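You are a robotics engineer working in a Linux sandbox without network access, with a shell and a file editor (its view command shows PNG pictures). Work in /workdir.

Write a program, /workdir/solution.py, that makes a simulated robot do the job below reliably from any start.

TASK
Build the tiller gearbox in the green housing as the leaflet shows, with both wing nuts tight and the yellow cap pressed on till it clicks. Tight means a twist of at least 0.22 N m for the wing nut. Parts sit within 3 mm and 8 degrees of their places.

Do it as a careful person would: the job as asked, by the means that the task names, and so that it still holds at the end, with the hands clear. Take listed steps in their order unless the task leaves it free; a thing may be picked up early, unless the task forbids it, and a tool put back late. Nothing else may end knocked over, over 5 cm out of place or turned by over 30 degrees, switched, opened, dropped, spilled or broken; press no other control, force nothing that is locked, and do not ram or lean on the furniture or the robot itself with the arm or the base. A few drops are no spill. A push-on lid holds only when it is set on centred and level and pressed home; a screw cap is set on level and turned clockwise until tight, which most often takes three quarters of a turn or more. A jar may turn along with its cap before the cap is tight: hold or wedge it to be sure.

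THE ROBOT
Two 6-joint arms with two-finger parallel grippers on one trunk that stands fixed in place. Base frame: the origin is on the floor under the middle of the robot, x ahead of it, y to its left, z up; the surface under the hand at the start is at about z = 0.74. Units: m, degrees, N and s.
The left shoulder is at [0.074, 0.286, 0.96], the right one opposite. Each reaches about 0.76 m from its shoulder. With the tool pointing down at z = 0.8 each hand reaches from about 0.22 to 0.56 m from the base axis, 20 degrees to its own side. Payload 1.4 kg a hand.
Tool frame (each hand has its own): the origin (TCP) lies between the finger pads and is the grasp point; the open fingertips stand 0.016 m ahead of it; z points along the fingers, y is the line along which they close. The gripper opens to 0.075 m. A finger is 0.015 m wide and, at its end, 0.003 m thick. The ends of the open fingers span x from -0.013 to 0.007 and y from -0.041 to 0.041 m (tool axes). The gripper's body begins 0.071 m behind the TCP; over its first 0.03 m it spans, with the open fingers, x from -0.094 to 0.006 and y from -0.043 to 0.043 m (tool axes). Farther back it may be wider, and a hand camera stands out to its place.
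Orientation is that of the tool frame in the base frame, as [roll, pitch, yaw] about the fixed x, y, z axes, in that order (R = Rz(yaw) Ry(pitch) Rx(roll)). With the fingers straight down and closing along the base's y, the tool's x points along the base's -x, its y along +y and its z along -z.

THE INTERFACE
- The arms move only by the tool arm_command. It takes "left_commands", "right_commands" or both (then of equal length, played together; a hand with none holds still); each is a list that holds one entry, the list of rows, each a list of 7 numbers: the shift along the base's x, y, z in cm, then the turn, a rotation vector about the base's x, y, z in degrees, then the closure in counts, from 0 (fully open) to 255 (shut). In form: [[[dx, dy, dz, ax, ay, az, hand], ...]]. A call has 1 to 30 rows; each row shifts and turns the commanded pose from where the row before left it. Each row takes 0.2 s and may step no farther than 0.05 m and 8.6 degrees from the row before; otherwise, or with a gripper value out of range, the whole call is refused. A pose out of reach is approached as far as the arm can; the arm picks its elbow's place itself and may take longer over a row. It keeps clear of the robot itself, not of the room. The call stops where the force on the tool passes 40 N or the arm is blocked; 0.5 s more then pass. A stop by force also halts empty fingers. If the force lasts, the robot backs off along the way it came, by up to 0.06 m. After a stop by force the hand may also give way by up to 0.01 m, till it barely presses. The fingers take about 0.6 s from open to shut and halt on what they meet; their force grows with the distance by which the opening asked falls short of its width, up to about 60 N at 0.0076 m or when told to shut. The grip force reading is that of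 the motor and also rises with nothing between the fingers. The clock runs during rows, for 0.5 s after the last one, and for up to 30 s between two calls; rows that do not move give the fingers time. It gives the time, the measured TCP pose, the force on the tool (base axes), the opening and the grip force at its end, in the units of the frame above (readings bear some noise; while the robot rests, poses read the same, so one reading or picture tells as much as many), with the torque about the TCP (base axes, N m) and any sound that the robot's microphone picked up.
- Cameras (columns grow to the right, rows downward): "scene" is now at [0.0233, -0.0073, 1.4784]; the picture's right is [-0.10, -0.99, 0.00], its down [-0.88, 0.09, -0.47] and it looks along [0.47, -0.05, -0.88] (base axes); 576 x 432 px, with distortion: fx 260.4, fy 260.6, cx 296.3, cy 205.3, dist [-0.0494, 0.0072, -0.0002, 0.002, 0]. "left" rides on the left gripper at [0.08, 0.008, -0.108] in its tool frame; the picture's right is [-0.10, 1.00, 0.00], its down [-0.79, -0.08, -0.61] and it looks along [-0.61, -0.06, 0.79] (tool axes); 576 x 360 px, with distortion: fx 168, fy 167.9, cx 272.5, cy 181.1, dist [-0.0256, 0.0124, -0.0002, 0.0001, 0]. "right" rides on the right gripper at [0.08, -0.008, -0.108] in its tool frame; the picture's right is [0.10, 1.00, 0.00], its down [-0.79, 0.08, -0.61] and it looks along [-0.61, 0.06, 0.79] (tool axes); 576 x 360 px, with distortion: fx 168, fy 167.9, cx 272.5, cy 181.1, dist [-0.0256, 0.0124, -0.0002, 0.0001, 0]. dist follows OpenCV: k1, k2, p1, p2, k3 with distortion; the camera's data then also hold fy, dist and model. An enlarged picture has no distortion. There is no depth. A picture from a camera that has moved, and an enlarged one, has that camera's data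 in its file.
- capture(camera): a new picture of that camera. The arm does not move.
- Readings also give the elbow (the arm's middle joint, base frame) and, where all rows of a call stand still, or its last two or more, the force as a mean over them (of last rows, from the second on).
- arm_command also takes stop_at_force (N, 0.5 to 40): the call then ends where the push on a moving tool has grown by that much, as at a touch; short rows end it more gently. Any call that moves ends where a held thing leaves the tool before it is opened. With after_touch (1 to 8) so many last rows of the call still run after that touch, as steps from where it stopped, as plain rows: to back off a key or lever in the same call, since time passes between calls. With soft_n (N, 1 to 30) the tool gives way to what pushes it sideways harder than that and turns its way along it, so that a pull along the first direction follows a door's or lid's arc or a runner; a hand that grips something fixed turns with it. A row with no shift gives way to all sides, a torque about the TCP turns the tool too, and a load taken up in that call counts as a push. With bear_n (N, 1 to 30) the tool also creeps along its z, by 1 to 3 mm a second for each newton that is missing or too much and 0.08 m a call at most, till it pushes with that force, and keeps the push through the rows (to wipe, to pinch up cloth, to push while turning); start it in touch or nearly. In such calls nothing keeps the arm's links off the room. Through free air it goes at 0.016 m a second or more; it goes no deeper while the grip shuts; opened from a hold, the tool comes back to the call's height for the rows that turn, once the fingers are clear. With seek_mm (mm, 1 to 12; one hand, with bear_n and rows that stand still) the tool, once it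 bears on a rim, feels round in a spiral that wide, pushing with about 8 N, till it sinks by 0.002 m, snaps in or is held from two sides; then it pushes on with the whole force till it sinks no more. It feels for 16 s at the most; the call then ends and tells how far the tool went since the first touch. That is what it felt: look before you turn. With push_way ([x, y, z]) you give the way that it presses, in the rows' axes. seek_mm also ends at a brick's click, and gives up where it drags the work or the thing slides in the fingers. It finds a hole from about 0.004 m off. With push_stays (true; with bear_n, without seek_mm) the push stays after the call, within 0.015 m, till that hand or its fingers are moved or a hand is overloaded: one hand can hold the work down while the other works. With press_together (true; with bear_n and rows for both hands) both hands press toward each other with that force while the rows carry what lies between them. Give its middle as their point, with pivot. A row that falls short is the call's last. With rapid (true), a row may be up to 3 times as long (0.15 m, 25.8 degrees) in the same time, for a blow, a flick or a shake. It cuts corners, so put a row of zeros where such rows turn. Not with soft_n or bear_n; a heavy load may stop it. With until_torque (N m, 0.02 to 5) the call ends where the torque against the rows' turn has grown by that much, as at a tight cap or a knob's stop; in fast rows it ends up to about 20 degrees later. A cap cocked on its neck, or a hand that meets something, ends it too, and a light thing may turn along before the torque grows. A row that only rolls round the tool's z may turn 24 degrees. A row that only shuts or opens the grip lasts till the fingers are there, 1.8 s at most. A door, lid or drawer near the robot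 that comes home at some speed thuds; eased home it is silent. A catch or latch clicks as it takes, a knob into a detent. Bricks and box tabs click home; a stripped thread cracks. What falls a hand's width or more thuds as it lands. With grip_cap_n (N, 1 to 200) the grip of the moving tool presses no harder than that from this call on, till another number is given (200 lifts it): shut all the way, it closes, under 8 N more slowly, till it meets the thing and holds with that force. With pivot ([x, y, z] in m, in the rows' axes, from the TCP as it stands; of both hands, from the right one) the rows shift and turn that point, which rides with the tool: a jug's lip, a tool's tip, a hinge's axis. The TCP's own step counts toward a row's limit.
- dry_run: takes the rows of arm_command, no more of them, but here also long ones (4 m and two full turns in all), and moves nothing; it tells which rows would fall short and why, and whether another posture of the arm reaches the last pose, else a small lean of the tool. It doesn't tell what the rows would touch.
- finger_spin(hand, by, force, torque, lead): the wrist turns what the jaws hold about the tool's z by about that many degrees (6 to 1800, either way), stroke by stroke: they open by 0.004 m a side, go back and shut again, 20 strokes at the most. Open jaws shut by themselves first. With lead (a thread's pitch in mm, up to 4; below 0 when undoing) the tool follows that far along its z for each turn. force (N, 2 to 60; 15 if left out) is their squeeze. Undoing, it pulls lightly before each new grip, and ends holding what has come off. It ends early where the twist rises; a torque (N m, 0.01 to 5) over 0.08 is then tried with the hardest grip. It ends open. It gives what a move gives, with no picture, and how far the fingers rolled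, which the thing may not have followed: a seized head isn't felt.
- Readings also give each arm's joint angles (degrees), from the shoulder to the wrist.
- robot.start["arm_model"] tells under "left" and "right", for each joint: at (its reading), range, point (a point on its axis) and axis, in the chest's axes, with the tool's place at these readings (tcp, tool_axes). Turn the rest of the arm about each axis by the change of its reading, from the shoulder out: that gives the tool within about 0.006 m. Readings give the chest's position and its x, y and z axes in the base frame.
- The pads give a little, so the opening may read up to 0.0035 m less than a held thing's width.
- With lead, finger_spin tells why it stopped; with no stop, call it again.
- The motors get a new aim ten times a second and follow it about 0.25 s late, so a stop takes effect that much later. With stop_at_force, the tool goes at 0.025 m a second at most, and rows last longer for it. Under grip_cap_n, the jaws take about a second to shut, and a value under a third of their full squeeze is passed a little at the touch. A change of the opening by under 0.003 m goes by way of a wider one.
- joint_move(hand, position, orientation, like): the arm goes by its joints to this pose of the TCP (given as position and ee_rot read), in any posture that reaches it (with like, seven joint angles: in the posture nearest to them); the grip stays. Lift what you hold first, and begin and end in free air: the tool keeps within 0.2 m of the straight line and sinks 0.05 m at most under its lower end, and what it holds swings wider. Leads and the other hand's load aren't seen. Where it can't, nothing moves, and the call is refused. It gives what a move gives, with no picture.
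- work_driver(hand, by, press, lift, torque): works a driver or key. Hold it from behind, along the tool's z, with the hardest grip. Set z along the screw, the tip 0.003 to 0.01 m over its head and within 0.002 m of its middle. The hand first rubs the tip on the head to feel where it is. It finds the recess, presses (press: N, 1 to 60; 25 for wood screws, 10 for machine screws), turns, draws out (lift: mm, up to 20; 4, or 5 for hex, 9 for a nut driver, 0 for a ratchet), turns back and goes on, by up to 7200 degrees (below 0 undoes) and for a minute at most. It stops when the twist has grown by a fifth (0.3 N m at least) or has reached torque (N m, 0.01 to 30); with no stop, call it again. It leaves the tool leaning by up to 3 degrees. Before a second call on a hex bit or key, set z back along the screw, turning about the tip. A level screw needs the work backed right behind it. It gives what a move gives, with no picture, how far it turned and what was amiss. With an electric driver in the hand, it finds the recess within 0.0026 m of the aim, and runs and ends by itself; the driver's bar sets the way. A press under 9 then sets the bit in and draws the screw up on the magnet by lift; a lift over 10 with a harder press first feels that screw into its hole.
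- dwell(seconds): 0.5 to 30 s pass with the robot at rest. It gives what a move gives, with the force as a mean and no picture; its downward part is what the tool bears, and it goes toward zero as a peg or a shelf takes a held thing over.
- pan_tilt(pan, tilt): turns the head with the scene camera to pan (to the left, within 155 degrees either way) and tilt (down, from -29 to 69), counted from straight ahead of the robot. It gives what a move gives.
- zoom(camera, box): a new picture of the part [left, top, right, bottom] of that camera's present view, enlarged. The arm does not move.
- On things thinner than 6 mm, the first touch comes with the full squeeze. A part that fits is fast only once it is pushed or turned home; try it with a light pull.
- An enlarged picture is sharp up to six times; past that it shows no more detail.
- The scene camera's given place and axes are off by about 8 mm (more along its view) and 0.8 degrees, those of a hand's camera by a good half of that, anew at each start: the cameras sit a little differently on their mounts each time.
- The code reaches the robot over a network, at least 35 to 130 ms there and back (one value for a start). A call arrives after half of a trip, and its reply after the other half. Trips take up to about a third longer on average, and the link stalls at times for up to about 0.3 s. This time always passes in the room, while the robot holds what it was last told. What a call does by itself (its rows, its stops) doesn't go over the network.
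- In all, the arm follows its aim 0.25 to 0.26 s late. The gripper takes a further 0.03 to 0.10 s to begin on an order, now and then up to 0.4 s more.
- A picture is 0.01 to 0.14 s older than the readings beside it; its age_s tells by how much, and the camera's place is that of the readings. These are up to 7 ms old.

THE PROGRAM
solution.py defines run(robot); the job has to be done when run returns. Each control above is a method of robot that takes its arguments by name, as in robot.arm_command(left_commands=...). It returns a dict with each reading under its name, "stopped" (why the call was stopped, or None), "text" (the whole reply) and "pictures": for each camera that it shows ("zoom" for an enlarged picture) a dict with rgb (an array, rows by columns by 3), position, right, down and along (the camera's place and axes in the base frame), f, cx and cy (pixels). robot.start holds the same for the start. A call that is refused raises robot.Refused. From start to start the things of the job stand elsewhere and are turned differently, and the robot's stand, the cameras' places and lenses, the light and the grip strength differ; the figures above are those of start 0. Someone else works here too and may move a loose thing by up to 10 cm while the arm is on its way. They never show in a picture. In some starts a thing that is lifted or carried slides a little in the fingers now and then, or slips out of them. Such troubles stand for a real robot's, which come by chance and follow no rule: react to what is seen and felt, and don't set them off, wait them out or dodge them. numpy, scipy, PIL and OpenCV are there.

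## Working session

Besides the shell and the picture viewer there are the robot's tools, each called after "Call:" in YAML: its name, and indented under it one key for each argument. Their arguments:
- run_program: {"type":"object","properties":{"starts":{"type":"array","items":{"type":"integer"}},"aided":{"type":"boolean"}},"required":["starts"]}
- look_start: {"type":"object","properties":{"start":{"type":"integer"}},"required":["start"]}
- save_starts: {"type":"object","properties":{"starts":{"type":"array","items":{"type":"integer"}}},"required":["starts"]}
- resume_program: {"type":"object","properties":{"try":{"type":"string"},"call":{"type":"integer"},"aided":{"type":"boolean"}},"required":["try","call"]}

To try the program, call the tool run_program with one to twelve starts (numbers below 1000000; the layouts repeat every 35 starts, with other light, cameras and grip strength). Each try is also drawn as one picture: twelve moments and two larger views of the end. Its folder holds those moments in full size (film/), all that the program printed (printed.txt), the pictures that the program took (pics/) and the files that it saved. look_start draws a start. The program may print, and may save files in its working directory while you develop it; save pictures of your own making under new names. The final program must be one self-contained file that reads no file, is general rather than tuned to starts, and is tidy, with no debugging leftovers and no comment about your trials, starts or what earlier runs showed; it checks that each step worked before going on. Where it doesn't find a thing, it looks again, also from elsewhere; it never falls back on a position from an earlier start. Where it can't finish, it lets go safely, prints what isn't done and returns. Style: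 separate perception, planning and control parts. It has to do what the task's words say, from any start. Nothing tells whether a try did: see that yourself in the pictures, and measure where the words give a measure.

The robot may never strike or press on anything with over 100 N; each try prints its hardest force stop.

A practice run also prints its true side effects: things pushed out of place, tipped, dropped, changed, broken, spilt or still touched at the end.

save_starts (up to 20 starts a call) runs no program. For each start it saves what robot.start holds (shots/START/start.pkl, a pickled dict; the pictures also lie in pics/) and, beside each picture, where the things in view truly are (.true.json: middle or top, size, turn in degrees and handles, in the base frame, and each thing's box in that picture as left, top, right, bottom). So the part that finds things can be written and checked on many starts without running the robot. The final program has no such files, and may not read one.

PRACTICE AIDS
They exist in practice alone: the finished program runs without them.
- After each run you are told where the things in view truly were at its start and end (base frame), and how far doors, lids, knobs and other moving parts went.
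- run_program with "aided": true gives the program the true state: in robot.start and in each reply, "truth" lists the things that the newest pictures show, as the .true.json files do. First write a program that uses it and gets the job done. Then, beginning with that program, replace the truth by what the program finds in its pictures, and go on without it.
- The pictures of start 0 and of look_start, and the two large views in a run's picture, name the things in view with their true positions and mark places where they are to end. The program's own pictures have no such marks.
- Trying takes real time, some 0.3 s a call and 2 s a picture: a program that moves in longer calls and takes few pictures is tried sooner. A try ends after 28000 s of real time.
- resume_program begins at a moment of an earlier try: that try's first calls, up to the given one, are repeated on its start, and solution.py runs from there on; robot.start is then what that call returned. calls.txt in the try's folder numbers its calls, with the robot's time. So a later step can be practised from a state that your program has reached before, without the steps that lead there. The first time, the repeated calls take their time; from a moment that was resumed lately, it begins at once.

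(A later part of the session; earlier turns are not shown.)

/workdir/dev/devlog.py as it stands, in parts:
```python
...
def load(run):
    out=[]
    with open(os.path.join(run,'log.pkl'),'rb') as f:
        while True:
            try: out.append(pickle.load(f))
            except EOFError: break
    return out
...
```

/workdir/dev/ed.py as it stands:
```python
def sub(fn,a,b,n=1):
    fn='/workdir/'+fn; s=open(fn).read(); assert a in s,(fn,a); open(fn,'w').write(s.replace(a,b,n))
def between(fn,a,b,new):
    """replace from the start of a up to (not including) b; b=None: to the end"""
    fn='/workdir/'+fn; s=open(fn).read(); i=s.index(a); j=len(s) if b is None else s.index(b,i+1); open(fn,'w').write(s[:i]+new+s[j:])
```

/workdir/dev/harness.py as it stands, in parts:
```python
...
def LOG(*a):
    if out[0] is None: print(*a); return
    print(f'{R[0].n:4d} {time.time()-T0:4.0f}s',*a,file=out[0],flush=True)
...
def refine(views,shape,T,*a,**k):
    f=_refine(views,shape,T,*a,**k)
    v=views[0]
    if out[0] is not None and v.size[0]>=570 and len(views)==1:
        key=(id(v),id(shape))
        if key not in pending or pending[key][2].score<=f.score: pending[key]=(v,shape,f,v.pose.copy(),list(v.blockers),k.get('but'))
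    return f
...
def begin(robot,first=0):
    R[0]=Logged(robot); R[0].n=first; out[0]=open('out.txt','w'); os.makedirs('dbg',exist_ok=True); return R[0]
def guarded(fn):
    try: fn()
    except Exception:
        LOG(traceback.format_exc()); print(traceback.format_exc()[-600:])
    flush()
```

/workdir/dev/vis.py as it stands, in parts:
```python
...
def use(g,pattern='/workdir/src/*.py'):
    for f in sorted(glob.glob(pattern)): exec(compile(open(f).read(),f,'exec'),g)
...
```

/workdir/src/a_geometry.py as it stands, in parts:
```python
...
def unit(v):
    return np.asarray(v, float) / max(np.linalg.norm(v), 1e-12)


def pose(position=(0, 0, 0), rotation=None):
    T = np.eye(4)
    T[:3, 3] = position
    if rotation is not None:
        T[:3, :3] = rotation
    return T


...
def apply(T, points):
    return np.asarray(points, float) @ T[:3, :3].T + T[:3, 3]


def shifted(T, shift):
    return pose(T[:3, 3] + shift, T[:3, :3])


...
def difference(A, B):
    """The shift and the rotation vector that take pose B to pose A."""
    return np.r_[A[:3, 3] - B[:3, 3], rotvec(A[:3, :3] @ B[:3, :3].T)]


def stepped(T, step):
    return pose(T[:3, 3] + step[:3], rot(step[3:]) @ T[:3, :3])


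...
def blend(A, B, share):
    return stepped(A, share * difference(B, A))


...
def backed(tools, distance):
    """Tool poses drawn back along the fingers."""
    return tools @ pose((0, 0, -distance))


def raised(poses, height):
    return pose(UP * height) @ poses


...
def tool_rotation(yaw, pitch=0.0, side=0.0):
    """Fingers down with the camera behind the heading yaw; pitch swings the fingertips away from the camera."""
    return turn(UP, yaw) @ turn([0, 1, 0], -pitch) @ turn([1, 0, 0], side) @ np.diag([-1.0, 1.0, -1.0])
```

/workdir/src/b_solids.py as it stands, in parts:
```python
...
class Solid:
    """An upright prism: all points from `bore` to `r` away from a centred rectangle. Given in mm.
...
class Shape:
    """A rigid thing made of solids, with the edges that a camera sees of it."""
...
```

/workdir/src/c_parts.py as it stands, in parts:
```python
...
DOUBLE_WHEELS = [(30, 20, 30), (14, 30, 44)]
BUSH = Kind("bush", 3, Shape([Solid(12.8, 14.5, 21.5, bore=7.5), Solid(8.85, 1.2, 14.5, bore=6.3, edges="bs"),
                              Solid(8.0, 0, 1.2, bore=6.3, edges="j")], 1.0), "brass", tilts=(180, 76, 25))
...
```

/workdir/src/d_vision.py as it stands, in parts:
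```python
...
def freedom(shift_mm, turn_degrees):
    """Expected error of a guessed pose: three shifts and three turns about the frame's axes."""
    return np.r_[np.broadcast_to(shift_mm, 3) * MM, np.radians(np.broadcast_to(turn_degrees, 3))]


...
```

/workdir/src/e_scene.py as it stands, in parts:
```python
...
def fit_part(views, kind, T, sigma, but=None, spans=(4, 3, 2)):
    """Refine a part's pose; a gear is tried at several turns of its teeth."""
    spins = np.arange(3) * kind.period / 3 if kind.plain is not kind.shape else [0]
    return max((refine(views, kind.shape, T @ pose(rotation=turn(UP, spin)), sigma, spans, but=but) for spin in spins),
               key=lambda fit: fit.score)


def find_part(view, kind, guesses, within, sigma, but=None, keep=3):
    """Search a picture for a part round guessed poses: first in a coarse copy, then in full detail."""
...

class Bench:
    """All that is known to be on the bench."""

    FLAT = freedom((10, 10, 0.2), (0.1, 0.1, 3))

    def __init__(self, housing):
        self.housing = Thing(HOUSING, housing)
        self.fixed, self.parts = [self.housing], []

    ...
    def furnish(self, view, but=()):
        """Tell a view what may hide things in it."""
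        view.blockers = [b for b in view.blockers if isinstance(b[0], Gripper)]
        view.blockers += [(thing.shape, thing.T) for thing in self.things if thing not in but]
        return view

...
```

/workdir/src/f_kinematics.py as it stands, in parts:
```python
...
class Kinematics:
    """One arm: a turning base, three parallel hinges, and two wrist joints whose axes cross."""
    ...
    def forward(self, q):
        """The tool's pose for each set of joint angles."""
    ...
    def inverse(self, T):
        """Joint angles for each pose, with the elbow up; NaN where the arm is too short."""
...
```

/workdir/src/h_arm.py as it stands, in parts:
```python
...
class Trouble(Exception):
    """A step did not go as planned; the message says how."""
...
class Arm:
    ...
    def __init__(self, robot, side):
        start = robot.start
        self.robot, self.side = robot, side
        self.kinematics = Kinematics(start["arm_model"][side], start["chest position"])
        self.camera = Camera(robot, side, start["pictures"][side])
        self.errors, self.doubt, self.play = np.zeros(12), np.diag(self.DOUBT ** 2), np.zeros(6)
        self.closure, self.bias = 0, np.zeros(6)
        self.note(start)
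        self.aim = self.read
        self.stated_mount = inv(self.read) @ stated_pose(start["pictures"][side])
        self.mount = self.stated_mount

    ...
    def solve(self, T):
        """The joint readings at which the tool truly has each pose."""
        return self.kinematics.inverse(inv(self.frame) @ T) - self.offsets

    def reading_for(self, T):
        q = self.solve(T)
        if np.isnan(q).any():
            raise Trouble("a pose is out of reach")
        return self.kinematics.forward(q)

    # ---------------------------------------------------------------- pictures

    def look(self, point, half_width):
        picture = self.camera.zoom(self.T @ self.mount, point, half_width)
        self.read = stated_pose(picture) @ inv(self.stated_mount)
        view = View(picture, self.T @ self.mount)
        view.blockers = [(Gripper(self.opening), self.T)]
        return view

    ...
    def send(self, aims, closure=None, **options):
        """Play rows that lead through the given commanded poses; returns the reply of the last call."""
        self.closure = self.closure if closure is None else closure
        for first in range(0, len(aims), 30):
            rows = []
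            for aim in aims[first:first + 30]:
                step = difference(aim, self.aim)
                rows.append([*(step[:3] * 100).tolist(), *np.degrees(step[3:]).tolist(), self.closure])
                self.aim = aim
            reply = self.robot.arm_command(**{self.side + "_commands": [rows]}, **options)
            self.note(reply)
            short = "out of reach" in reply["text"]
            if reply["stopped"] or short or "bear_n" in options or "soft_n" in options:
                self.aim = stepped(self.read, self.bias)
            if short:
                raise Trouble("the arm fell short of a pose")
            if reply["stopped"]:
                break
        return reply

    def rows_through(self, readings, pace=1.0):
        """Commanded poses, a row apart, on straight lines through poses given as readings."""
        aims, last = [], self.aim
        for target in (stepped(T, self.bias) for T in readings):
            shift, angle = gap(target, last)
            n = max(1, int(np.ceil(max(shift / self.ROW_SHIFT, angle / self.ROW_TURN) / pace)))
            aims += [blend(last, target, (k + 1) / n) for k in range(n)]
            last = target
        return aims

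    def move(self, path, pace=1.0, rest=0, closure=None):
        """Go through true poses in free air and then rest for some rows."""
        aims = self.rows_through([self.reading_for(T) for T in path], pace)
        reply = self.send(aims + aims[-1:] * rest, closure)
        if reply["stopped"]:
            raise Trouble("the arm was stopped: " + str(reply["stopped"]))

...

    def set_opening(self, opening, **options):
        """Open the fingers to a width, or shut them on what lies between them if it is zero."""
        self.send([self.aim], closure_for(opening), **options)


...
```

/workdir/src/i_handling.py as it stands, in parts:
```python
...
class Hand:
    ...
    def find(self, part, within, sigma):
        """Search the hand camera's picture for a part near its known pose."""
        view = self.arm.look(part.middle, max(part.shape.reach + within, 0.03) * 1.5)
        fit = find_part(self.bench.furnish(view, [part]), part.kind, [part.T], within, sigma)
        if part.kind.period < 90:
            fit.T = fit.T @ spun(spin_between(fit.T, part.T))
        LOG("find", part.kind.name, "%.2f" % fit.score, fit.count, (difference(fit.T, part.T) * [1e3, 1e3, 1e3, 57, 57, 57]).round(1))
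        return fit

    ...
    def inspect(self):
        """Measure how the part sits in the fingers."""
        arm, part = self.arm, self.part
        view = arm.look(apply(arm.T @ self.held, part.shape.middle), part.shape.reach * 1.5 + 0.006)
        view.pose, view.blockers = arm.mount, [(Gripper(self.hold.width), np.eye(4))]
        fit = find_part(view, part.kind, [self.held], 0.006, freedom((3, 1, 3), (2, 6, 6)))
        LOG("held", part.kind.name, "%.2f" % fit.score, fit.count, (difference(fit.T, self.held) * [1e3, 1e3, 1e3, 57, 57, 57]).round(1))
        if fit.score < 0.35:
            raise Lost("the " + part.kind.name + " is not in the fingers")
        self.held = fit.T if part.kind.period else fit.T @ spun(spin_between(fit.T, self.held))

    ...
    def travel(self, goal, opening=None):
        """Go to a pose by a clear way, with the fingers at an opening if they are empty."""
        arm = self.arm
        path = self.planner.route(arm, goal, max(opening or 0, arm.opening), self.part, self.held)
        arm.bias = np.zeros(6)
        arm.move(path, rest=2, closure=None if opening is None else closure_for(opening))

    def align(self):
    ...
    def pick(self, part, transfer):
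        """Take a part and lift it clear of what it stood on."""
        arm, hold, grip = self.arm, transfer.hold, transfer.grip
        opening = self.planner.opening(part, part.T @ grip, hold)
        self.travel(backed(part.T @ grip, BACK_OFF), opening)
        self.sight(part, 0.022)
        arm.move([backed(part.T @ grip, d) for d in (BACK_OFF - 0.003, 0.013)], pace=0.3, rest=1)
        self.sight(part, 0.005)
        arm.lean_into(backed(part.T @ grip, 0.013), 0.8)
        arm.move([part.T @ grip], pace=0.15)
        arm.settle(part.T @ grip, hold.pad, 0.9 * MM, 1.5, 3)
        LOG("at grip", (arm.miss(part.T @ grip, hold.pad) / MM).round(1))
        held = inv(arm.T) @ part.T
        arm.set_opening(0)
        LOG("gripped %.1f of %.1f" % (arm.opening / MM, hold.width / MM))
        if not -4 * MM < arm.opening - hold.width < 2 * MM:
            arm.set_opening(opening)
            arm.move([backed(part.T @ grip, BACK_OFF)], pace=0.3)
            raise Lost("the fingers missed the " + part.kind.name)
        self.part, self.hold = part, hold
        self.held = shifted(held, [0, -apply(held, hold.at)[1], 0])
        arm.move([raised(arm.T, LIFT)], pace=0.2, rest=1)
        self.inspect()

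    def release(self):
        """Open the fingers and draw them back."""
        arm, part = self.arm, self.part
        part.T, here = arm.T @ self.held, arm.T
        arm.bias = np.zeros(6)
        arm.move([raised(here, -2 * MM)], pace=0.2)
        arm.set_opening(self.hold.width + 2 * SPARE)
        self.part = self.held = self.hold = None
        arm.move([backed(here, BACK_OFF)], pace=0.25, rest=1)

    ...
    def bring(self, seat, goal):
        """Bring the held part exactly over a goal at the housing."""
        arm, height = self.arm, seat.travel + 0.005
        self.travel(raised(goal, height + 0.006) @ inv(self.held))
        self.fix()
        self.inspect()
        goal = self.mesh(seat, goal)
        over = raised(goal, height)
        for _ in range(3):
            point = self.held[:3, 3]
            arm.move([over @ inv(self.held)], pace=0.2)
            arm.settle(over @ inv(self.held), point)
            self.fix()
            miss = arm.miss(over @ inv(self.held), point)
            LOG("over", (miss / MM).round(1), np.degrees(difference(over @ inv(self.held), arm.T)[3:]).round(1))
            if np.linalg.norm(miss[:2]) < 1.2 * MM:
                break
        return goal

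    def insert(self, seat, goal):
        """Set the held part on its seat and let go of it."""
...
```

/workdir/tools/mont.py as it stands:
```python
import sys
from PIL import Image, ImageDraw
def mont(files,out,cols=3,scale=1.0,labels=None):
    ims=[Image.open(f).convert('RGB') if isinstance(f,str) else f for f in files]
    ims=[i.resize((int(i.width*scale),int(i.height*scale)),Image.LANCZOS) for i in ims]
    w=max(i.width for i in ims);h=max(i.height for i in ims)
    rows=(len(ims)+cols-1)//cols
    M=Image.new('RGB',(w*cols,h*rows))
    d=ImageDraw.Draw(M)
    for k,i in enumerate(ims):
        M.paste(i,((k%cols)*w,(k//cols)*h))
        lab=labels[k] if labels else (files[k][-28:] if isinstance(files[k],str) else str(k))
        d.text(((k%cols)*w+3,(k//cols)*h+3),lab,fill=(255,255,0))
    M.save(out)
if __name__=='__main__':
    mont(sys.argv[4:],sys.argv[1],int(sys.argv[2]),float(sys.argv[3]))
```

```bash
cd /workdir; grep -v lower runs/009_start0/out.txt | cut -c1-110 | grep -E "fix|find|held|left|PLAN|grip" | awk 'NR<=8 || /PLAN/ || $1>108 || /left/' ; grep lower runs/009_start0/out.txt | tail -8;  rm -f view/*; d=runs/009_start0/dbg; python3 tools/mont.py view/a.png 3 0.8 $(ls $d/*.jpg | tail -9 | sed -n '1p;3p;6,9p')
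```

```text
   2    3s left True [-1.371 -1.4   -3.76 ]
  11   15s PLAN input bush right cost 0.8 [ 0.439 -0.303  0.76 ] pick z [ 0.  0. -1.] place x [-0.714  0.7    
  13   21s fix 0.83 1062 [-1.1  3.3 -2.  -1.1  0.9  1.6]
  15   23s fix 0.84 908 [ 2.7 -1.4 -0.2 -0.7 -0.1 -0.5]
  17   26s fix 0.81 834 [ 1.3 -2.1  1.3 -0.4 -0.5 -0. ]
  19   29s find bush 0.64 201 [ 4.2  2.2  0.2 -0.1  0.  -0. ]
  21   31s find bush 0.48 197 [ 0.6  1.2 -1.4  2.1  0.9 -0. ]
  25   33s at grip [1.3 0.2 1.9]
  45   51s left 4.2
  50   58s PLAN middle bush right cost 0.8 [ 0.373 -0.426  0.76 ] pick z [ 0.  0. -1.] place x [-0.861 -0.508 
  72   80s left 1.5
  77   85s PLAN output bush right cost 2.8 [ 0.608 -0.444  0.751] pick z [ 0.415 -0.081 -0.906] place x [-0.46
 107  114s left 6.0
 111  119s fix 0.80 583 [-0.4  1.   0.2 -0.  -0.1  0.2]
 112  120s find bush 0.58 176 [-0.4  1.1  2.3 -0.4 -0.4 -0. ]
 112  120s PLAN input pinion right cost 3.0 [ 0.552 -0.019  0.78 ] pick z [ 0.446  0.227 -0.866] place x [-0.7
 114  124s find input pinion 0.62 242 [ 4.9 -2.4  1.1 -0.9  0.9 -0. ]
 116  125s find input pinion 0.63 244 [ 0.4  0.2  0.5  0.1 -0.2  0. ]
 120  127s at grip [1.7 1.3 4.2]
 121  128s gripped 11.1 of 11.9
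 123  130s held input pinion 0.58 196 [-0.8 -0.1 -0.3  0.2 -0.7  0.2]
 125  135s fix 0.77 730 [ 0.2  0.4  0.1  0.   0.2 -0.2]
 126  136s held input pinion 0.61 197 [ 0.3 -0.  -0.5 -0.1 -0.  -0. ]
 133  141s fix 0.76 726 [-0.2  0.5  0.4  0.  -0.   0.1]
 141  147s left 2.3
 145  151s fix 0.77 741 [ 0.4 -0.2  0.1  0.  -0.  -0. ]
 146  152s find input pinion 0.70 227 [1.1 0.8 2.1 0.1 0.1 0. ]
 146  153s PLAN double gear right cost 0.7 [ 0.492 -0.181  0.772] pick z [ 0.  0. -1.] place x [-0.508  0.861 
 148  156s find double gear 0.73 420 [ 2.  -0.5 -3.3 -0.2 -0.   0. ]
 150  158s find double gear 0.71 393 [-0.1 -0.4  0.4 -0.1  0.1 -0. ]
 152  159s at grip [ 0.4 -0.4  0. ]
 153  160s gripped 11.6 of 11.9
 155  162s held double gear 0.21 343 [-5.5  1.6 -0.3  2.1 -6.1  1.8]
 134  142s lower left 24.6 level 21.8 [-1.  -1.1] [-0.3  0.3 -0. ] [ 1.1  1.4 -0.8]
 135  143s lower left 22.7 level 18.3 [-1.5 -1.8] [-0.4  0.5 -0. ] [ 1.4  1.1 -0.2]
 136  143s lower left 20.6 level 14.8 [-0.2 -0.9] [-0.1  0.   0. ] [-0.8 -0.7 -0.4]
 137  144s lower left 19.2 level 11.3 [-0. -1.] [-0.  0. -0.] [ 1.3  1.  -0.2]
 138  145s lower left 16.4 level 7.8 [-0.2 -0.7] [-0.2  0.1 -0. ] [ 0.1  0.8 -0.5]
 139  145s lower left 12.4 level 4.3 [-0.6 -0.2] [-0.2  0.2 -0. ] [0.8 1.5 0.4]
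 140  146s lower left 5.9 level -2.7 [-0.4 -0.3] [-0.2  0.2 -0.1] [ 0.1  0.2 -0.7]
 141  147s lower left 2.3 level -9.7 [-0.9 -0.3] [-0.1  0.1 -0.1] [-1.3 -0.4  2.6]
```

View /workdir/view/a.png

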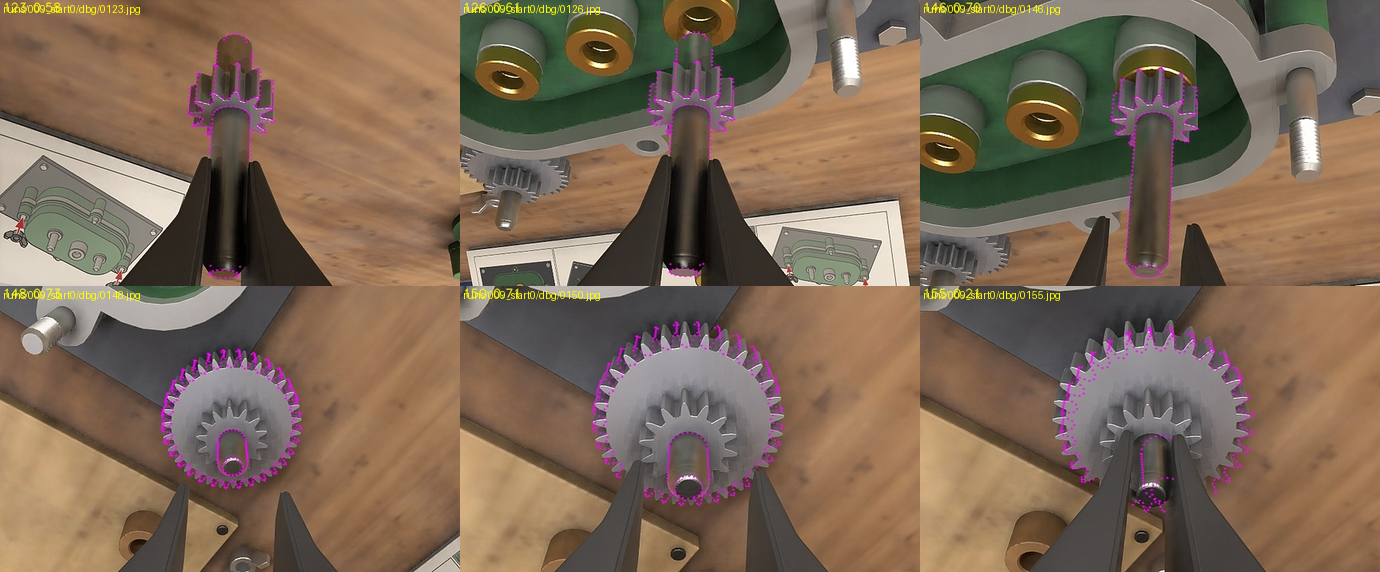

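```bash
cd /workdir; cat > dev/t4.py <<'E'
from vis import *
use(globals())
def series(run,side):
    L=load(run); S=L[0][3]; K=Kinematics(S['arm_model'][side],S['chest position'])
    rd=lambda r: pose(r[side+'_position'],Rotation.from_euler('xyz',r[side+'_ee_rot'],degrees=True).as_matrix())
    aim=rd(S); out=[]
    for e in L:
        if e[1]=='arm_command' and side+'_commands' in e[2]:
            for row in e[2][side+'_commands'][0]: aim=stepped(aim,np.r_[np.array(row[:3])/100,np.radians(row[3:6])])
            r=e[3]; out.append((e[0],len(e[2][side+'_commands'][0]),np.degrees(K.inverse(aim)),np.degrees(K.inverse(rd(r))),np.array(r[side+'_joint angles'])[K.JOINTS],r[side+'_grip_force']))
    return out
if __name__=='__main__':
    o=series('runs/009_start0','right')
    np.set_printoptions(precision=2,formatter={'float':lambda x:'%6.2f'%x})
    for p,c in zip(o,o[1:]):
        if 18<c[0]<46 or c[0]>112: print(c[0],'%2d'%c[1],'moved',c[3]-p[3],'lag',c[2]-c[3],'G' if c[5]>10 else '')
E
python3 dev/t4.py
```

```text
20  5 moved [  0.23   3.43   0.84  -4.52   0.17   0.63] lag [ -0.02   0.52  -0.27   0.19   0.22   0.21] 
22  3 moved [ -0.51   3.05  -0.45  -1.09  -0.86  -0.33] lag [ -0.20   0.43  -0.50   0.16  -0.30   0.02] 
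23  1 moved [ -0.28   0.54  -1.03   0.21  -0.96  -0.10] lag [ -0.19   0.20  -0.12   0.25  -0.16  -0.11] 
24  1 moved [ -0.08  -0.03   0.12  -0.00   0.06  -0.08] lag [ -0.13   0.10  -0.01   0.33  -0.19  -0.14] 
25  1 moved [  0.02   0.00   0.43  -0.07   0.02   0.01] lag [ -0.12  -0.02  -0.30   0.48  -0.23  -0.21] 
26  1 moved [ -0.02   0.08  -0.21   0.25  -0.16  -0.03] lag [ -0.10  -0.10  -0.09   0.23  -0.07  -0.18] G
27  4 moved [  0.01  -2.36  -0.85   3.70   0.00  -0.00] lag [ -0.16  -0.35  -0.66   0.88  -0.19  -0.11] G
29 14 moved [ 37.72  10.10 -21.57   9.57   0.93  22.98] lag [ -0.14   0.10   0.06  -0.16   0.19   0.06] G
32  1 moved [ -0.14   0.49   0.27  -0.89  -0.34  -0.15] lag [ -0.15  -0.20   0.48  -0.60  -0.07   0.07] G
33  1 moved [ -0.10  -0.15   1.12  -1.29   0.02   0.21] lag [ -0.19  -0.23  -0.21   0.14  -0.15  -0.07] G
34  1 moved [ -0.09   0.11  -0.58   0.59  -0.07  -0.09] lag [ -0.13  -0.37  -0.08   0.03  -0.15  -0.07] G
35  1 moved [ -0.04  -0.09  -0.00  -0.10  -0.05  -0.04] lag [ -0.06  -0.40  -0.12   0.20  -0.11  -0.06] G
36  1 moved [  0.03   0.01  -0.00  -0.01  -0.00   0.03] lag [ -0.03  -0.46  -0.16   0.36  -0.09  -0.08] G
37  1 moved [  0.03  -0.04  -0.16   0.20  -0.00   0.03] lag [ -0.03  -0.48  -0.05   0.30  -0.07  -0.13] G
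39  1 moved [ -0.05  -0.00   0.44  -0.43   0.00  -0.05] lag [  0.01  -0.22  -0.10   0.16  -0.11  -0.12] G
40  1 moved [  0.09   0.05   0.17  -0.35   0.07   0.09] lag [ -0.07   0.09  -0.11   0.01  -0.21  -0.23] G
41  1 moved [ -0.09   0.06   0.22  -0.57  -0.07  -0.09] lag [ -0.02   0.43  -0.21   0.17  -0.21  -0.20] G
42  1 moved [  0.08   0.49   0.01  -0.09   0.00  -0.32] lag [ -0.10   0.38  -0.18   0.03  -0.25   0.10] G
43  1 moved [  0.01   0.78  -0.17  -0.19  -0.00   0.21] lag [ -0.15  -0.03   0.15  -0.27  -0.28   0.04] G
44  2 moved [ -0.09   0.16  -0.01  -0.20  -0.22  -0.10] lag [ -0.05   0.49   0.57  -1.16  -0.07   0.13] G
45  2 moved [  0.03   0.02   0.05  -0.08  -0.00   0.03] lag [ -0.09   1.18   0.89  -2.16  -0.07   0.10] G
113 20 moved [ -4.26  10.45 -22.21 -20.98 -22.69 -91.81] lag [ -0.08   0.52  -0.53   0.17  -0.13  -0.06] 
115  5 moved [ -0.31   8.06 -10.31   3.65   0.11  -0.25] lag [ -0.20   0.35  -0.21  -0.13  -0.17  -0.35] 
117  3 moved [ -0.32   3.39  -3.79   0.18  -0.18  -0.56] lag [ -0.07  -0.16   0.97  -0.71  -0.16  -0.12] 
118  1 moved [  0.03  -0.26   1.24  -0.79  -0.04  -0.06] lag [ -0.00  -0.40   1.00  -0.68  -0.07   0.09] 
119  1 moved [  0.04   0.03   0.02   0.05   0.01   0.03] lag [  0.01  -0.66   1.12  -0.77  -0.03   0.21] 
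120  1 moved [  0.00  -0.52   1.42  -1.00   0.05   0.09] lag [  0.03  -0.38  -0.18   0.15  -0.03   0.26] 
121  1 moved [ -0.02   0.05  -0.45   0.79  -0.22  -0.01] lag [  0.05  -0.44   0.27  -0.64   0.19   0.27] G
122  4 moved [  0.03  -1.19  -1.46   3.65  -0.06  -0.05] lag [ -0.03  -0.84  -0.41   0.03   0.00   0.21] G
124 17 moved [ 13.25 -19.72  27.61   9.86  25.54  67.66] lag [  0.16   0.29  -0.54   0.29   0.53   0.44] G
127  1 moved [ -0.08   0.71   0.12  -0.73  -0.07  -0.03] lag [  0.11   0.40  -0.65   0.38   0.47   0.61] G
128  1 moved [  0.07   1.06  -1.32   1.06   0.36   0.70] lag [  0.15  -0.29   0.08  -0.32   0.54   0.47] G
129  1 moved [  0.08  -0.16   0.23  -0.36   0.21   0.12] lag [  0.10  -0.59   0.32  -0.42   0.41   0.30] G
130  1 moved [ -0.10  -0.13   0.59  -0.37  -0.07  -0.05] lag [  0.18  -0.80   0.04  -0.27   0.41   0.21] G
131  1 moved [ -0.13  -0.03  -0.03   0.25   0.07   0.06] lag [  0.36  -1.03  -0.04  -0.48   0.33   0.03] G
132  1 moved [  0.26  -0.45  -0.03  -0.37  -0.07  -0.26] lag [  0.24  -0.81  -0.10  -0.25   0.33   0.14] G
134  1 moved [  0.04  -0.10   0.34  -0.52   0.01  -0.01] lag [  0.24  -0.47  -0.03  -0.29   0.30   0.15] G
135  1 moved [  0.04   0.11   0.29  -0.58   0.05   0.04] lag [  0.18  -0.24  -0.09  -0.07   0.23   0.11] G
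136  1 moved [ -0.04   0.40  -0.26   0.38  -0.14   0.03] lag [  0.18  -0.28   0.35  -0.68   0.32   0.07] G
137  1 moved [  0.04   0.18   0.02  -0.13   0.03  -0.02] lag [  0.12  -0.21   0.75  -1.18   0.32   0.05] G
138  1 moved [ -0.08  -0.02   0.70  -0.89  -0.07  -0.07] lag [  0.16   0.02   0.52  -0.97   0.40   0.11] G
139  1 moved [ -0.03   0.26   0.52  -0.84   0.09  -0.05] lag [  0.19   0.10   0.25  -0.62   0.35   0.17] G
140  2 moved [  0.02   0.43   0.85  -1.38  -0.03  -0.03] lag [  0.17   0.26   0.07  -0.50   0.38   0.21] G
141  2 moved [ -0.01   0.57  -0.13  -0.29   0.05  -0.03] lag [  0.19   0.31   0.83  -1.46   0.33   0.23] G
142  1 moved [ -0.09  -0.01  -0.07   0.13  -0.09   0.03] lag [  0.09   0.18   0.26  -0.48   0.09  -0.03] G
143  1 moved [  0.04  -0.00   0.03  -0.04   0.10   0.03] lag [  0.04   0.19   0.23  -0.45  -0.01  -0.06] 
144  6 moved [  2.18  -2.82  -2.58   7.19  -0.03   2.21] lag [  0.29  -0.70   0.25  -0.10   0.39   0.44] 
147 12 moved [-34.54   9.11 -14.64  12.70 -27.48  -0.28] lag [  0.03   0.47  -0.01  -0.06  -0.15  -0.11] 
149  5 moved [ -0.07   2.85   1.67  -4.39  -0.06  -0.07] lag [  0.12   0.06   0.90  -0.67   0.14  -0.03] 
151  3 moved [  0.10   1.00   1.87  -2.69   0.07  -0.20] lag [  0.08   0.24   0.65  -0.43   0.23   0.07] 
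152  1 moved [  0.09   0.16  -0.03   0.12   0.19   0.09] lag [ -0.02   0.28   0.56  -0.40   0.14   0.11] 
153  1 moved [ -0.09   0.15   0.07  -0.10  -0.06  -0.09] lag [  0.06   0.13   0.49  -0.31   0.20   0.19] G
154  4 moved [  0.00  -0.04  -1.62   2.61   0.01   0.01] lag [  0.07  -1.71   0.01   1.19   0.21   0.05] G
```

```bash
cd /workdir; cp solution.py dev/stub_main.py; cat > solution.py <<'E'
import sys
sys.path.insert(0,'/workdir/dev')
import harness as h
from harness import g,LOG
globals().update({k:v for k,v in g.items() if not k.startswith('__')})
def run(robot):
    robot=h.begin(robot)
    def go():
        arm=Arm(robot,'right'); K=arm.kinematics; rng=np.random.default_rng(0)
        np.set_printoptions(formatter={'float':lambda x:'%5.2f'%x})
        D=np.radians([0.3,0.6,1.1,0.5,0.4,0.4])
        pats={'plain':[0,0],'alt6':[1.5,-1.25,1,-0.75,0.5,-0.25,0],'alt10':[2,-1.8,1.6,-1.4,1.2,-1,.8,-.6,.4,-.2,0],'slow':[1.2,1.2,-1,-1,.8,.8,-.55,-.55,.3,.3,0],'const':[1.2,-1.2,1.2,-1.2,1.0,-0.5,0]}
        for T in (pose((0.40,-0.25,0.9),tool_rotation(0,0)),pose((0.58,-0.3,0.88),tool_rotation(0,25))):
            arm.move([T],rest=1)
            for name,pat in pats.items():
                lags=[];errs=[]
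                for k in range(7):
                    G=shifted(T,rng.normal(size=3)*[3,3,6]*MM); q=K.inverse(G)
                    arm.send(arm.rows_through([G],0.2)+list(K.forward(q+np.array(pat)[:,None]*D*[1,1,-1,1,1,1])))
                    lags.append(np.degrees(q-K.inverse(arm.read))); errs.append((arm.read-G)[:3,3]/MM)
                LOG('%6s'%name,'lag',np.mean(lags,0),'sd',np.std(lags,0),'xyz',np.mean(errs,0),'sd',np.std(errs,0))
    h.guarded(go)
E
```

```text
(no output)
```

Call:
run_program:
  starts: [0]
  aided: true

```text
start 0: the program ran to its end; ended at 174 s after 72 calls; force stops 0; side effects: none; picture: runs/010_start0/film.png
truly, at the start (base frame, m): flanged bush middle [0.613, -0.437, 0.751], turned -56.0 degrees; flanged bush middle [0.378, -0.419, 0.76], turned -111.0 degrees; flanged bush middle [0.444, -0.296, 0.76], turned -59.0 degrees; input pinion middle [0.557, -0.012, 0.78], turned -153.0 degrees; double gear middle [0.497, -0.174, 0.772], turned 179.0 degrees; output gear middle [0.305, -0.421, 0.793], turned 76.0 degrees; dowel pin middle [0.317, -0.194, 0.752], turned 98.0 degrees; dowel pin middle [0.339, -0.307, 0.761], turned -165.0 degrees; red housing gasket middle [0.3, 0.23, 0.758], turned -90.0 degrees; gear cover middle [0.541, 0.228, 0.761], turned -177.0 degrees; wing nut middle [0.232, -0.143, 0.749], turned 73.0 degrees; wing nut middle [0.559, -0.254, 0.749], turned -111.0 degrees; yellow blanking cap middle [0.498, -0.052, 0.751], turned -104.0 degrees
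truly, at the end (base frame, m): flanged bush middle [0.613, -0.437, 0.751], turned -56.0 degrees; flanged bush middle [0.378, -0.419, 0.76], turned -111.0 degrees; flanged bush middle [0.444, -0.296, 0.76], turned -59.0 degrees; input pinion middle [0.557, -0.012, 0.78], turned -153.0 degrees; double gear middle [0.497, -0.174, 0.772], turned 179.0 degrees; output gear middle [0.305, -0.421, 0.793], turned 76.0 degrees; dowel pin middle [0.317, -0.194, 0.752], turned 98.0 degrees; dowel pin middle [0.339, -0.307, 0.761], turned -165.0 degrees; red housing gasket middle [0.3, 0.23, 0.758], turned -90.0 degrees; gear cover middle [0.541, 0.228, 0.761], turned -177.0 degrees; wing nut middle [0.232, -0.143, 0.749], turned 73.0 degrees; wing nut middle [0.559, -0.254, 0.749], turned -111.0 degrees; yellow blanking cap middle [0.498, -0.052, 0.751], turned -104.0 degrees; gearbox leaflet middle [0.754, -0.179, 0.873], turned -91.0 degrees; gear grease tin middle [0.8, -0.49, 0.787], turned -82.0 degrees
```

```bash
cd /workdir; cat runs/010_start0/out.txt
```

```text
   8    5s  plain lag [ 0.02 -0.17  0.36 -0.34  0.01  0.07] sd [ 0.11  0.30  0.19  0.25  0.03  0.16] xyz [ 0.22 -0.12  0.59] sd [ 0.64  0.73  1.36]
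  15   11s   alt6 lag [ 0.01 -0.07 -0.04 -0.08 -0.03  0.05] sd [ 0.05  0.09  0.13  0.11  0.07  0.07] xyz [-0.59 -0.25 -0.50] sd [ 0.31  0.34  0.44]
  22   19s  alt10 lag [ 0.07 -0.05  0.04 -0.13  0.05  0.14] sd [ 0.06  0.08  0.23  0.14  0.06  0.08] xyz [-0.34 -0.42 -0.01] sd [ 0.65  0.25  0.53]
  29   27s   slow lag [ 0.02 -0.24  0.39 -0.34  0.02  0.10] sd [ 0.06  0.08  0.09  0.11  0.04  0.10] xyz [ 0.34 -0.06  0.32] sd [ 0.40  0.30  0.43]
  36   34s  const lag [ 0.08 -0.27  0.25 -0.27  0.02  0.11] sd [ 0.08  0.09  0.16  0.08  0.09  0.11] xyz [-0.05 -0.49 -0.41] sd [ 0.52  0.56  0.25]
  44   38s  plain lag [ 0.16 -0.29  0.62 -0.56  0.03  0.10] sd [ 0.14  0.55  0.28  0.39  0.10  0.18] xyz [ 0.15 -1.40  0.26] sd [ 0.95  1.09  4.14]
  51   44s   alt6 lag [ 0.03 -0.31  0.66 -0.65 -0.04  0.10] sd [ 0.04  0.07  0.24  0.15  0.12  0.08] xyz [-0.08 -0.51  0.22] sd [ 0.44  0.36  0.99]
  58   53s  alt10 lag [ 0.01 -0.11  0.57 -0.52  0.04  0.06] sd [ 0.08  0.06  0.19  0.17  0.14  0.07] xyz [ 0.37  0.00  1.59] sd [ 0.48  0.38  0.58]
  65   61s   slow lag [ 0.02 -0.33  0.73 -0.59  0.02 -0.04] sd [ 0.06  0.11  0.16  0.11  0.20  0.10] xyz [ 0.46 -0.11  0.48] sd [ 0.46  0.30  0.95]
  72   69s  const lag [ 0.02 -0.14  0.31 -0.31  0.11 -0.07] sd [ 0.08  0.05  0.14  0.15  0.14  0.10] xyz [-0.06  0.20  0.15] sd [ 0.29  0.57  0.60]
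```

```bash
cd /workdir; cp dev/stub_main.py solution.py; python3 - <<'E'
import sys; sys.path.insert(0,'/workdir/dev')
from ed import *
sub('src/h_arm.py','''    PLAY =''','''    STICKING, FADING = np.radians([0.3, 0.6, -1.1, 0.5, 0.4, 0.4]), (1.4, -1.25, 1.1, -0.9, 0.6, -0.3, 0)
    PLAY =''')
between('src/h_arm.py','    def reading_for','    # ---------------------------------------------------------------- pictures','''    def aim_for(self, T, shake=0.0):
        """The commanded pose that brings the tool to a true pose; shake adds a share of the joints' sticking."""
        q = self.solve(T) + self.sag + shake * self.STICKING
        if np.isnan(q).any():
            raise Trouble("a pose is out of reach")
        return self.kinematics.forward(q)

    def miss(self, T, point):
        """How far a point of the tool is from where the pose T puts it."""
        return apply(T, point) - apply(self.T, point)

''')
sub('src/h_arm.py','self.closure, self.bias = 0','self.closure, self.sag = 0')
sub('src/h_arm.py','self.aim = stepped(self.read, self.bias)','self.aim = self.read')
between('src/h_arm.py','    def rows_through','    def set_opening','''    def rows_through(self, path, pace=1.0):
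        """Commanded poses, a row apart, on straight lines through true poses."""
        aims, last = [], self.aim
        for target in map(self.aim_for, path):
            shift, angle = gap(target, last)
            n = max(1, int(np.ceil(max(shift / self.ROW_SHIFT, angle / self.ROW_TURN) / pace)))
            aims += [blend(last, target, (k + 1) / n) for k in range(n)]
            last = target
        return aims

    def play(self, aims, closure=None):
        reply = self.send(aims, closure)
        if reply["stopped"]:
            raise Trouble("the arm was stopped: " + str(reply["stopped"]))

    def move(self, path, pace=1.0, closure=None):
        """Go through true poses in free air."""
        self.play(self.rows_through(path, pace), closure)

    def ease(self, path, pace=0.25, closure=None):
        """Move, end with a fading shake that frees the joints from their friction, and learn the sag that is left."""
        self.play(self.rows_through(path, pace) + [self.aim_for(path[-1], shake) for shake in self.FADING], closure)
        self.learn(path[-1], 0.7)

    def learn(self, T, share):
        self.sag += share * np.nan_to_num(self.solve(T) - self.solve(self.T)).clip(-0.04, 0.04)

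    def settle(self, T, point, within):
        """Ease to a pose until a point of the tool is where it belongs."""
        for _ in range(3):
            self.ease([T])
            LOG("settle", (self.miss(T, point) / MM).round(1))
            if np.linalg.norm(self.miss(T, point) * [1, 1, 0.6]) < within:
                break

    def lower(self, T, point, steer_until, most_lag=8 * MM):
        """Go straight down toward the pose T until something bears the tool; returns the height that is left.

        The steps are short and steered while more than steer_until is left.
        """
        left = level = -self.miss(T, point)[2]
        while left - level < most_lag and left > -5 * MM:
            step = (3 if left > steer_until else 7) * MM
            self.play([self.aim_for(raised(T, level - step * min(k / 3, 1)), shake)
                       for k, shake in enumerate((1.1, -1.1, 0.9, -0.5, 0), 1)])
            level, left = level - step, -self.miss(T, point)[2]
            if left > steer_until and left - level < 3 * MM:
                self.learn(raised(T, left), 0.4)
            LOG("lower", "left %.1f level %.1f" % (left / MM, level / MM), (self.miss(T, point)[:2] / MM).round(1), np.degrees(difference(T, self.T)[3:]).round(1), self.force)
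        return left

''')
f='src/i_handling.py'
sub(f,'''        arm.bias = np.zeros(6)
        arm.move(path, rest=2, closure''','''        arm.ease(path, 1.0, closure''')
between(f,'        arm.move([backed(part.T @ grip, d)','        LOG("at grip"','''        arm.ease([backed(part.T @ grip, d) for d in (BACK_OFF - 0.003, 0.013)], 0.3)
        self.sight(part, 0.005)
        arm.settle(part.T @ grip, hold.pad, 1.3 * MM)
''')
sub(f,'''        arm.move([raised(arm.T, LIFT)], pace=0.2, rest=1)
''','''        arm.settle(raised(arm.T, LIFT), hold.pad, 4 * MM)
''')
sub(f,'''        arm.bias = np.zeros(6)
        arm.move([raised(here, -2 * MM)], pace=0.2)
''','''        arm.sag = np.zeros(6)
        arm.move([here], pace=0.2)
''')
sub(f,"arm.move([backed(here, BACK_OFF)], pace=0.25, rest=1)","arm.ease([backed(here, BACK_OFF)])")
sub(f,'''            arm.move([over @ inv(self.held)], pace=0.2)
            arm.settle(over @ inv(self.held), point)
''','''            arm.settle(over @ inv(self.held), point, 0.9 * MM)
''')
sub(f,'''        fit = find_part(view, part.kind, [self.held], 0.006, freedom((3, 1, 3), (2, 6, 6)))
''','''        fit = follow_part(view, part.kind, self.held, 0.006, freedom((3, 1, 3), (2, 6, 6)))
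''')
sub(f,"find_part(self.bench.furnish(view, [part]), part.kind, [part.T], within, sigma)","follow_part(self.bench.furnish(view, [part]), part.kind, part.T, within, sigma)")
sub('src/e_scene.py','class Bench:','''def follow_part(view, kind, T, within, sigma):
    """Find a part that is at or near a known pose, and try it nearer and farther along the line of sight."""
    fit = fit_part([view], kind, T, sigma, spans=(8, 5, 3, 2))
    if fit.score < 0.58:
        fit = max(fit, find_part(view, kind, [T], within, sigma), key=lambda f: f.score)
    sight = unit(apply(fit.T, kind.shape.middle) - view.eye)
    others = [refine([view], kind.shape, shifted(fit.T, sight * d * MM), sigma, (2, 2), fit.T) for d in (-2.5, 2.5)]
    return max([fit] + others, key=lambda f: f.score)


class Bench:''')
sub('src/c_parts.py','''Shape([Solid(12.8, 14.5, 21.5, bore=7.5), Solid(8.85, 1.2, 14.5, bore=6.3, edges="bs"),''','''Shape([Solid(12.3, 21, 21.5, bore=7.6, edges="ti"), Solid(12.8, 20.2, 21, bore=7.1, edges="t"),
                              Solid(12.8, 14.5, 20.2, bore=6.3, edges="bis"), Solid(8.85, 1.2, 14.5, bore=6.3, edges="bs"),''')
sub('solution.py',"a.move(list(a.kinematics.forward(np.linspace(q0,q1,n+1)[1:])),rest=1)","a.move(list(a.kinematics.forward(np.linspace(q0,q1,n+1)[1:])))")
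E
cp solution.py dev/stub_main.py
```

```text
(no output)
```

Call:
run_program:
  starts: [0]
  aided: true

```text
start 0: the program ran to its end; ended at 0 s after 0 calls; force stops 0; side effects: none; picture: runs/011_start0/film.png
truly, at the start (base frame, m): flanged bush middle [0.613, -0.437, 0.751], turned -56.0 degrees; flanged bush middle [0.378, -0.419, 0.76], turned -111.0 degrees; flanged bush middle [0.444, -0.296, 0.76], turned -59.0 degrees; input pinion middle [0.557, -0.012, 0.78], turned -153.0 degrees; double gear middle [0.497, -0.174, 0.772], turned 179.0 degrees; output gear middle [0.305, -0.421, 0.793], turned 76.0 degrees; dowel pin middle [0.317, -0.194, 0.752], turned 98.0 degrees; dowel pin middle [0.339, -0.307, 0.761], turned -165.0 degrees; red housing gasket middle [0.3, 0.23, 0.758], turned -90.0 degrees; gear cover middle [0.541, 0.228, 0.761], turned -177.0 degrees; wing nut middle [0.232, -0.143, 0.749], turned 73.0 degrees; wing nut middle [0.559, -0.254, 0.749], turned -111.0 degrees; yellow blanking cap middle [0.498, -0.052, 0.751], turned -104.0 degrees
truly, at the end (base frame, m): flanged bush middle [0.613, -0.437, 0.751], turned -56.0 degrees; flanged bush middle [0.378, -0.419, 0.76], turned -111.0 degrees; flanged bush middle [0.444, -0.296, 0.76], turned -59.0 degrees; input pinion middle [0.557, -0.012, 0.78], turned -153.0 degrees; double gear middle [0.497, -0.174, 0.772], turned 179.0 degrees; output gear middle [0.305, -0.421, 0.793], turned 76.0 degrees; dowel pin middle [0.317, -0.194, 0.752], turned 98.0 degrees; dowel pin middle [0.339, -0.307, 0.761], turned -165.0 degrees; red housing gasket middle [0.3, 0.23, 0.758], turned -90.0 degrees; gear cover middle [0.541, 0.228, 0.761], turned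 -177.0 degrees; wing nut middle [0.232, -0.143, 0.749], turned 73.0 degrees; wing nut middle [0.559, -0.254, 0.749], turned -111.0 degrees; yellow blanking cap middle [0.498, -0.052, 0.751], turned -104.0 degrees
eback (most recent call last):
  File "/workdir/dev/harness.py", line 63, in guarded
    try: fn()
         ~~^^
  File "solution.py", line 47, in go
    state=setup(robot); h.checkpoint(state); work(state,SEATS[:10])
  File "solution.py", line 13, in setup
    a.move(list(a.kinematics.forward(np.linspace(q0,q1,n+1)[1:])))
    ~~~~~~^^^^^^^^^^^^^^^^^^^^^^^^^^^^^^^^^^^^^^^^^^^^^^^^^^^^^^^^
  File "/workdir/src/h_arm.py", line 185, in move
    self.play(self.rows_through(path, pace), closure)
    ~~~~~~~~~^^^^^^^^^^^^^^^^^^^^^^^^^^^^^^^^^^^^^^^^
TypeError: 'numpy.ndarray' object is not callable
```

```bash
cd /workdir; sed -i 's/def play(self/def follow(self/; s/self\.play(/self.follow(/g' src/h_arm.py; grep -n "play\b" src/h_arm.py | cut -c1-140; python3 -m pyflakes --version 2>&1 | head -1
```

```text
62:        self.errors, self.doubt, self.play = np.zeros(12), np.diag(self.DOUBT ** 2), np.zeros(6)
79:        return self.errors[:6] + self.play
132:        The arm's share goes to its lasting errors (joint offsets and base frame) and to the play of the moment.
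139:        J, play = np.c_[by_joints, by_frame], by_joints * self.PLAY ** 2
140:        trust = np.linalg.inv(J @ self.doubt @ J.T + play @ by_joints.T + np.diag(doubt ** 2))
141:        pull = trust @ (difference(expected, seen) + by_joints @ self.play)
142:        self.errors, self.play = self.errors + self.doubt @ J.T @ pull, play.T @ pull
python3.13: No module named pyflakes
```

Call:
run_program:
  starts: [0]
  aided: true

```text
start 0: the program ran to its end; ended at 572 s after 304 calls; force stops 0; side effects: none; picture: runs/012_start0/film.png
truly, at the start (base frame, m): flanged bush middle [0.613, -0.437, 0.751], turned -56.0 degrees; flanged bush middle [0.378, -0.419, 0.76], turned -111.0 degrees; flanged bush middle [0.444, -0.296, 0.76], turned -59.0 degrees; input pinion middle [0.557, -0.012, 0.78], turned -153.0 degrees; double gear middle [0.497, -0.174, 0.772], turned 179.0 degrees; output gear middle [0.305, -0.421, 0.793], turned 76.0 degrees; dowel pin middle [0.317, -0.194, 0.752], turned 98.0 degrees; dowel pin middle [0.339, -0.307, 0.761], turned -165.0 degrees; red housing gasket middle [0.3, 0.23, 0.758], turned -90.0 degrees; gear cover middle [0.541, 0.228, 0.761], turned -177.0 degrees; wing nut middle [0.232, -0.143, 0.749], turned 73.0 degrees; wing nut middle [0.559, -0.254, 0.749], turned -111.0 degrees; yellow blanking cap middle [0.498, -0.052, 0.751], turned -104.0 degrees
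truly, at the end (base frame, m): flanged bush middle [0.42, -0.108, 0.765], turned -104.0 degrees; flanged bush middle [0.419, -0.063, 0.765], turned 0.0 degrees; flanged bush middle [0.419, -0.02, 0.767], turned -44.0 degrees; input pinion middle [0.449, -0.035, 0.777], turned 91.0 degrees; double gear middle [0.419, -0.063, 0.79], turned 171.0 degrees; output gear middle [0.42, -0.108, 0.802], turned -90.0 degrees; dowel pin middle [0.475, -0.07, 0.786], turned -75.0 degrees; dowel pin middle [0.303, -0.105, 0.745], turned -148.0 degrees; red housing gasket middle [0.42, -0.069, 0.802], turned 90.0 degrees; gear cover middle [0.42, -0.069, 0.831], turned -90.0 degrees; wing nut middle [0.232, -0.143, 0.749], turned 73.0 degrees; wing nut middle [0.559, -0.254, 0.749], turned -111.0 degrees; yellow blanking cap middle [0.498, -0.052, 0.751], turned -104.0 degrees; gearbox leaflet middle [0.754, -0.179, 0.873], turned -91.0 degrees
```

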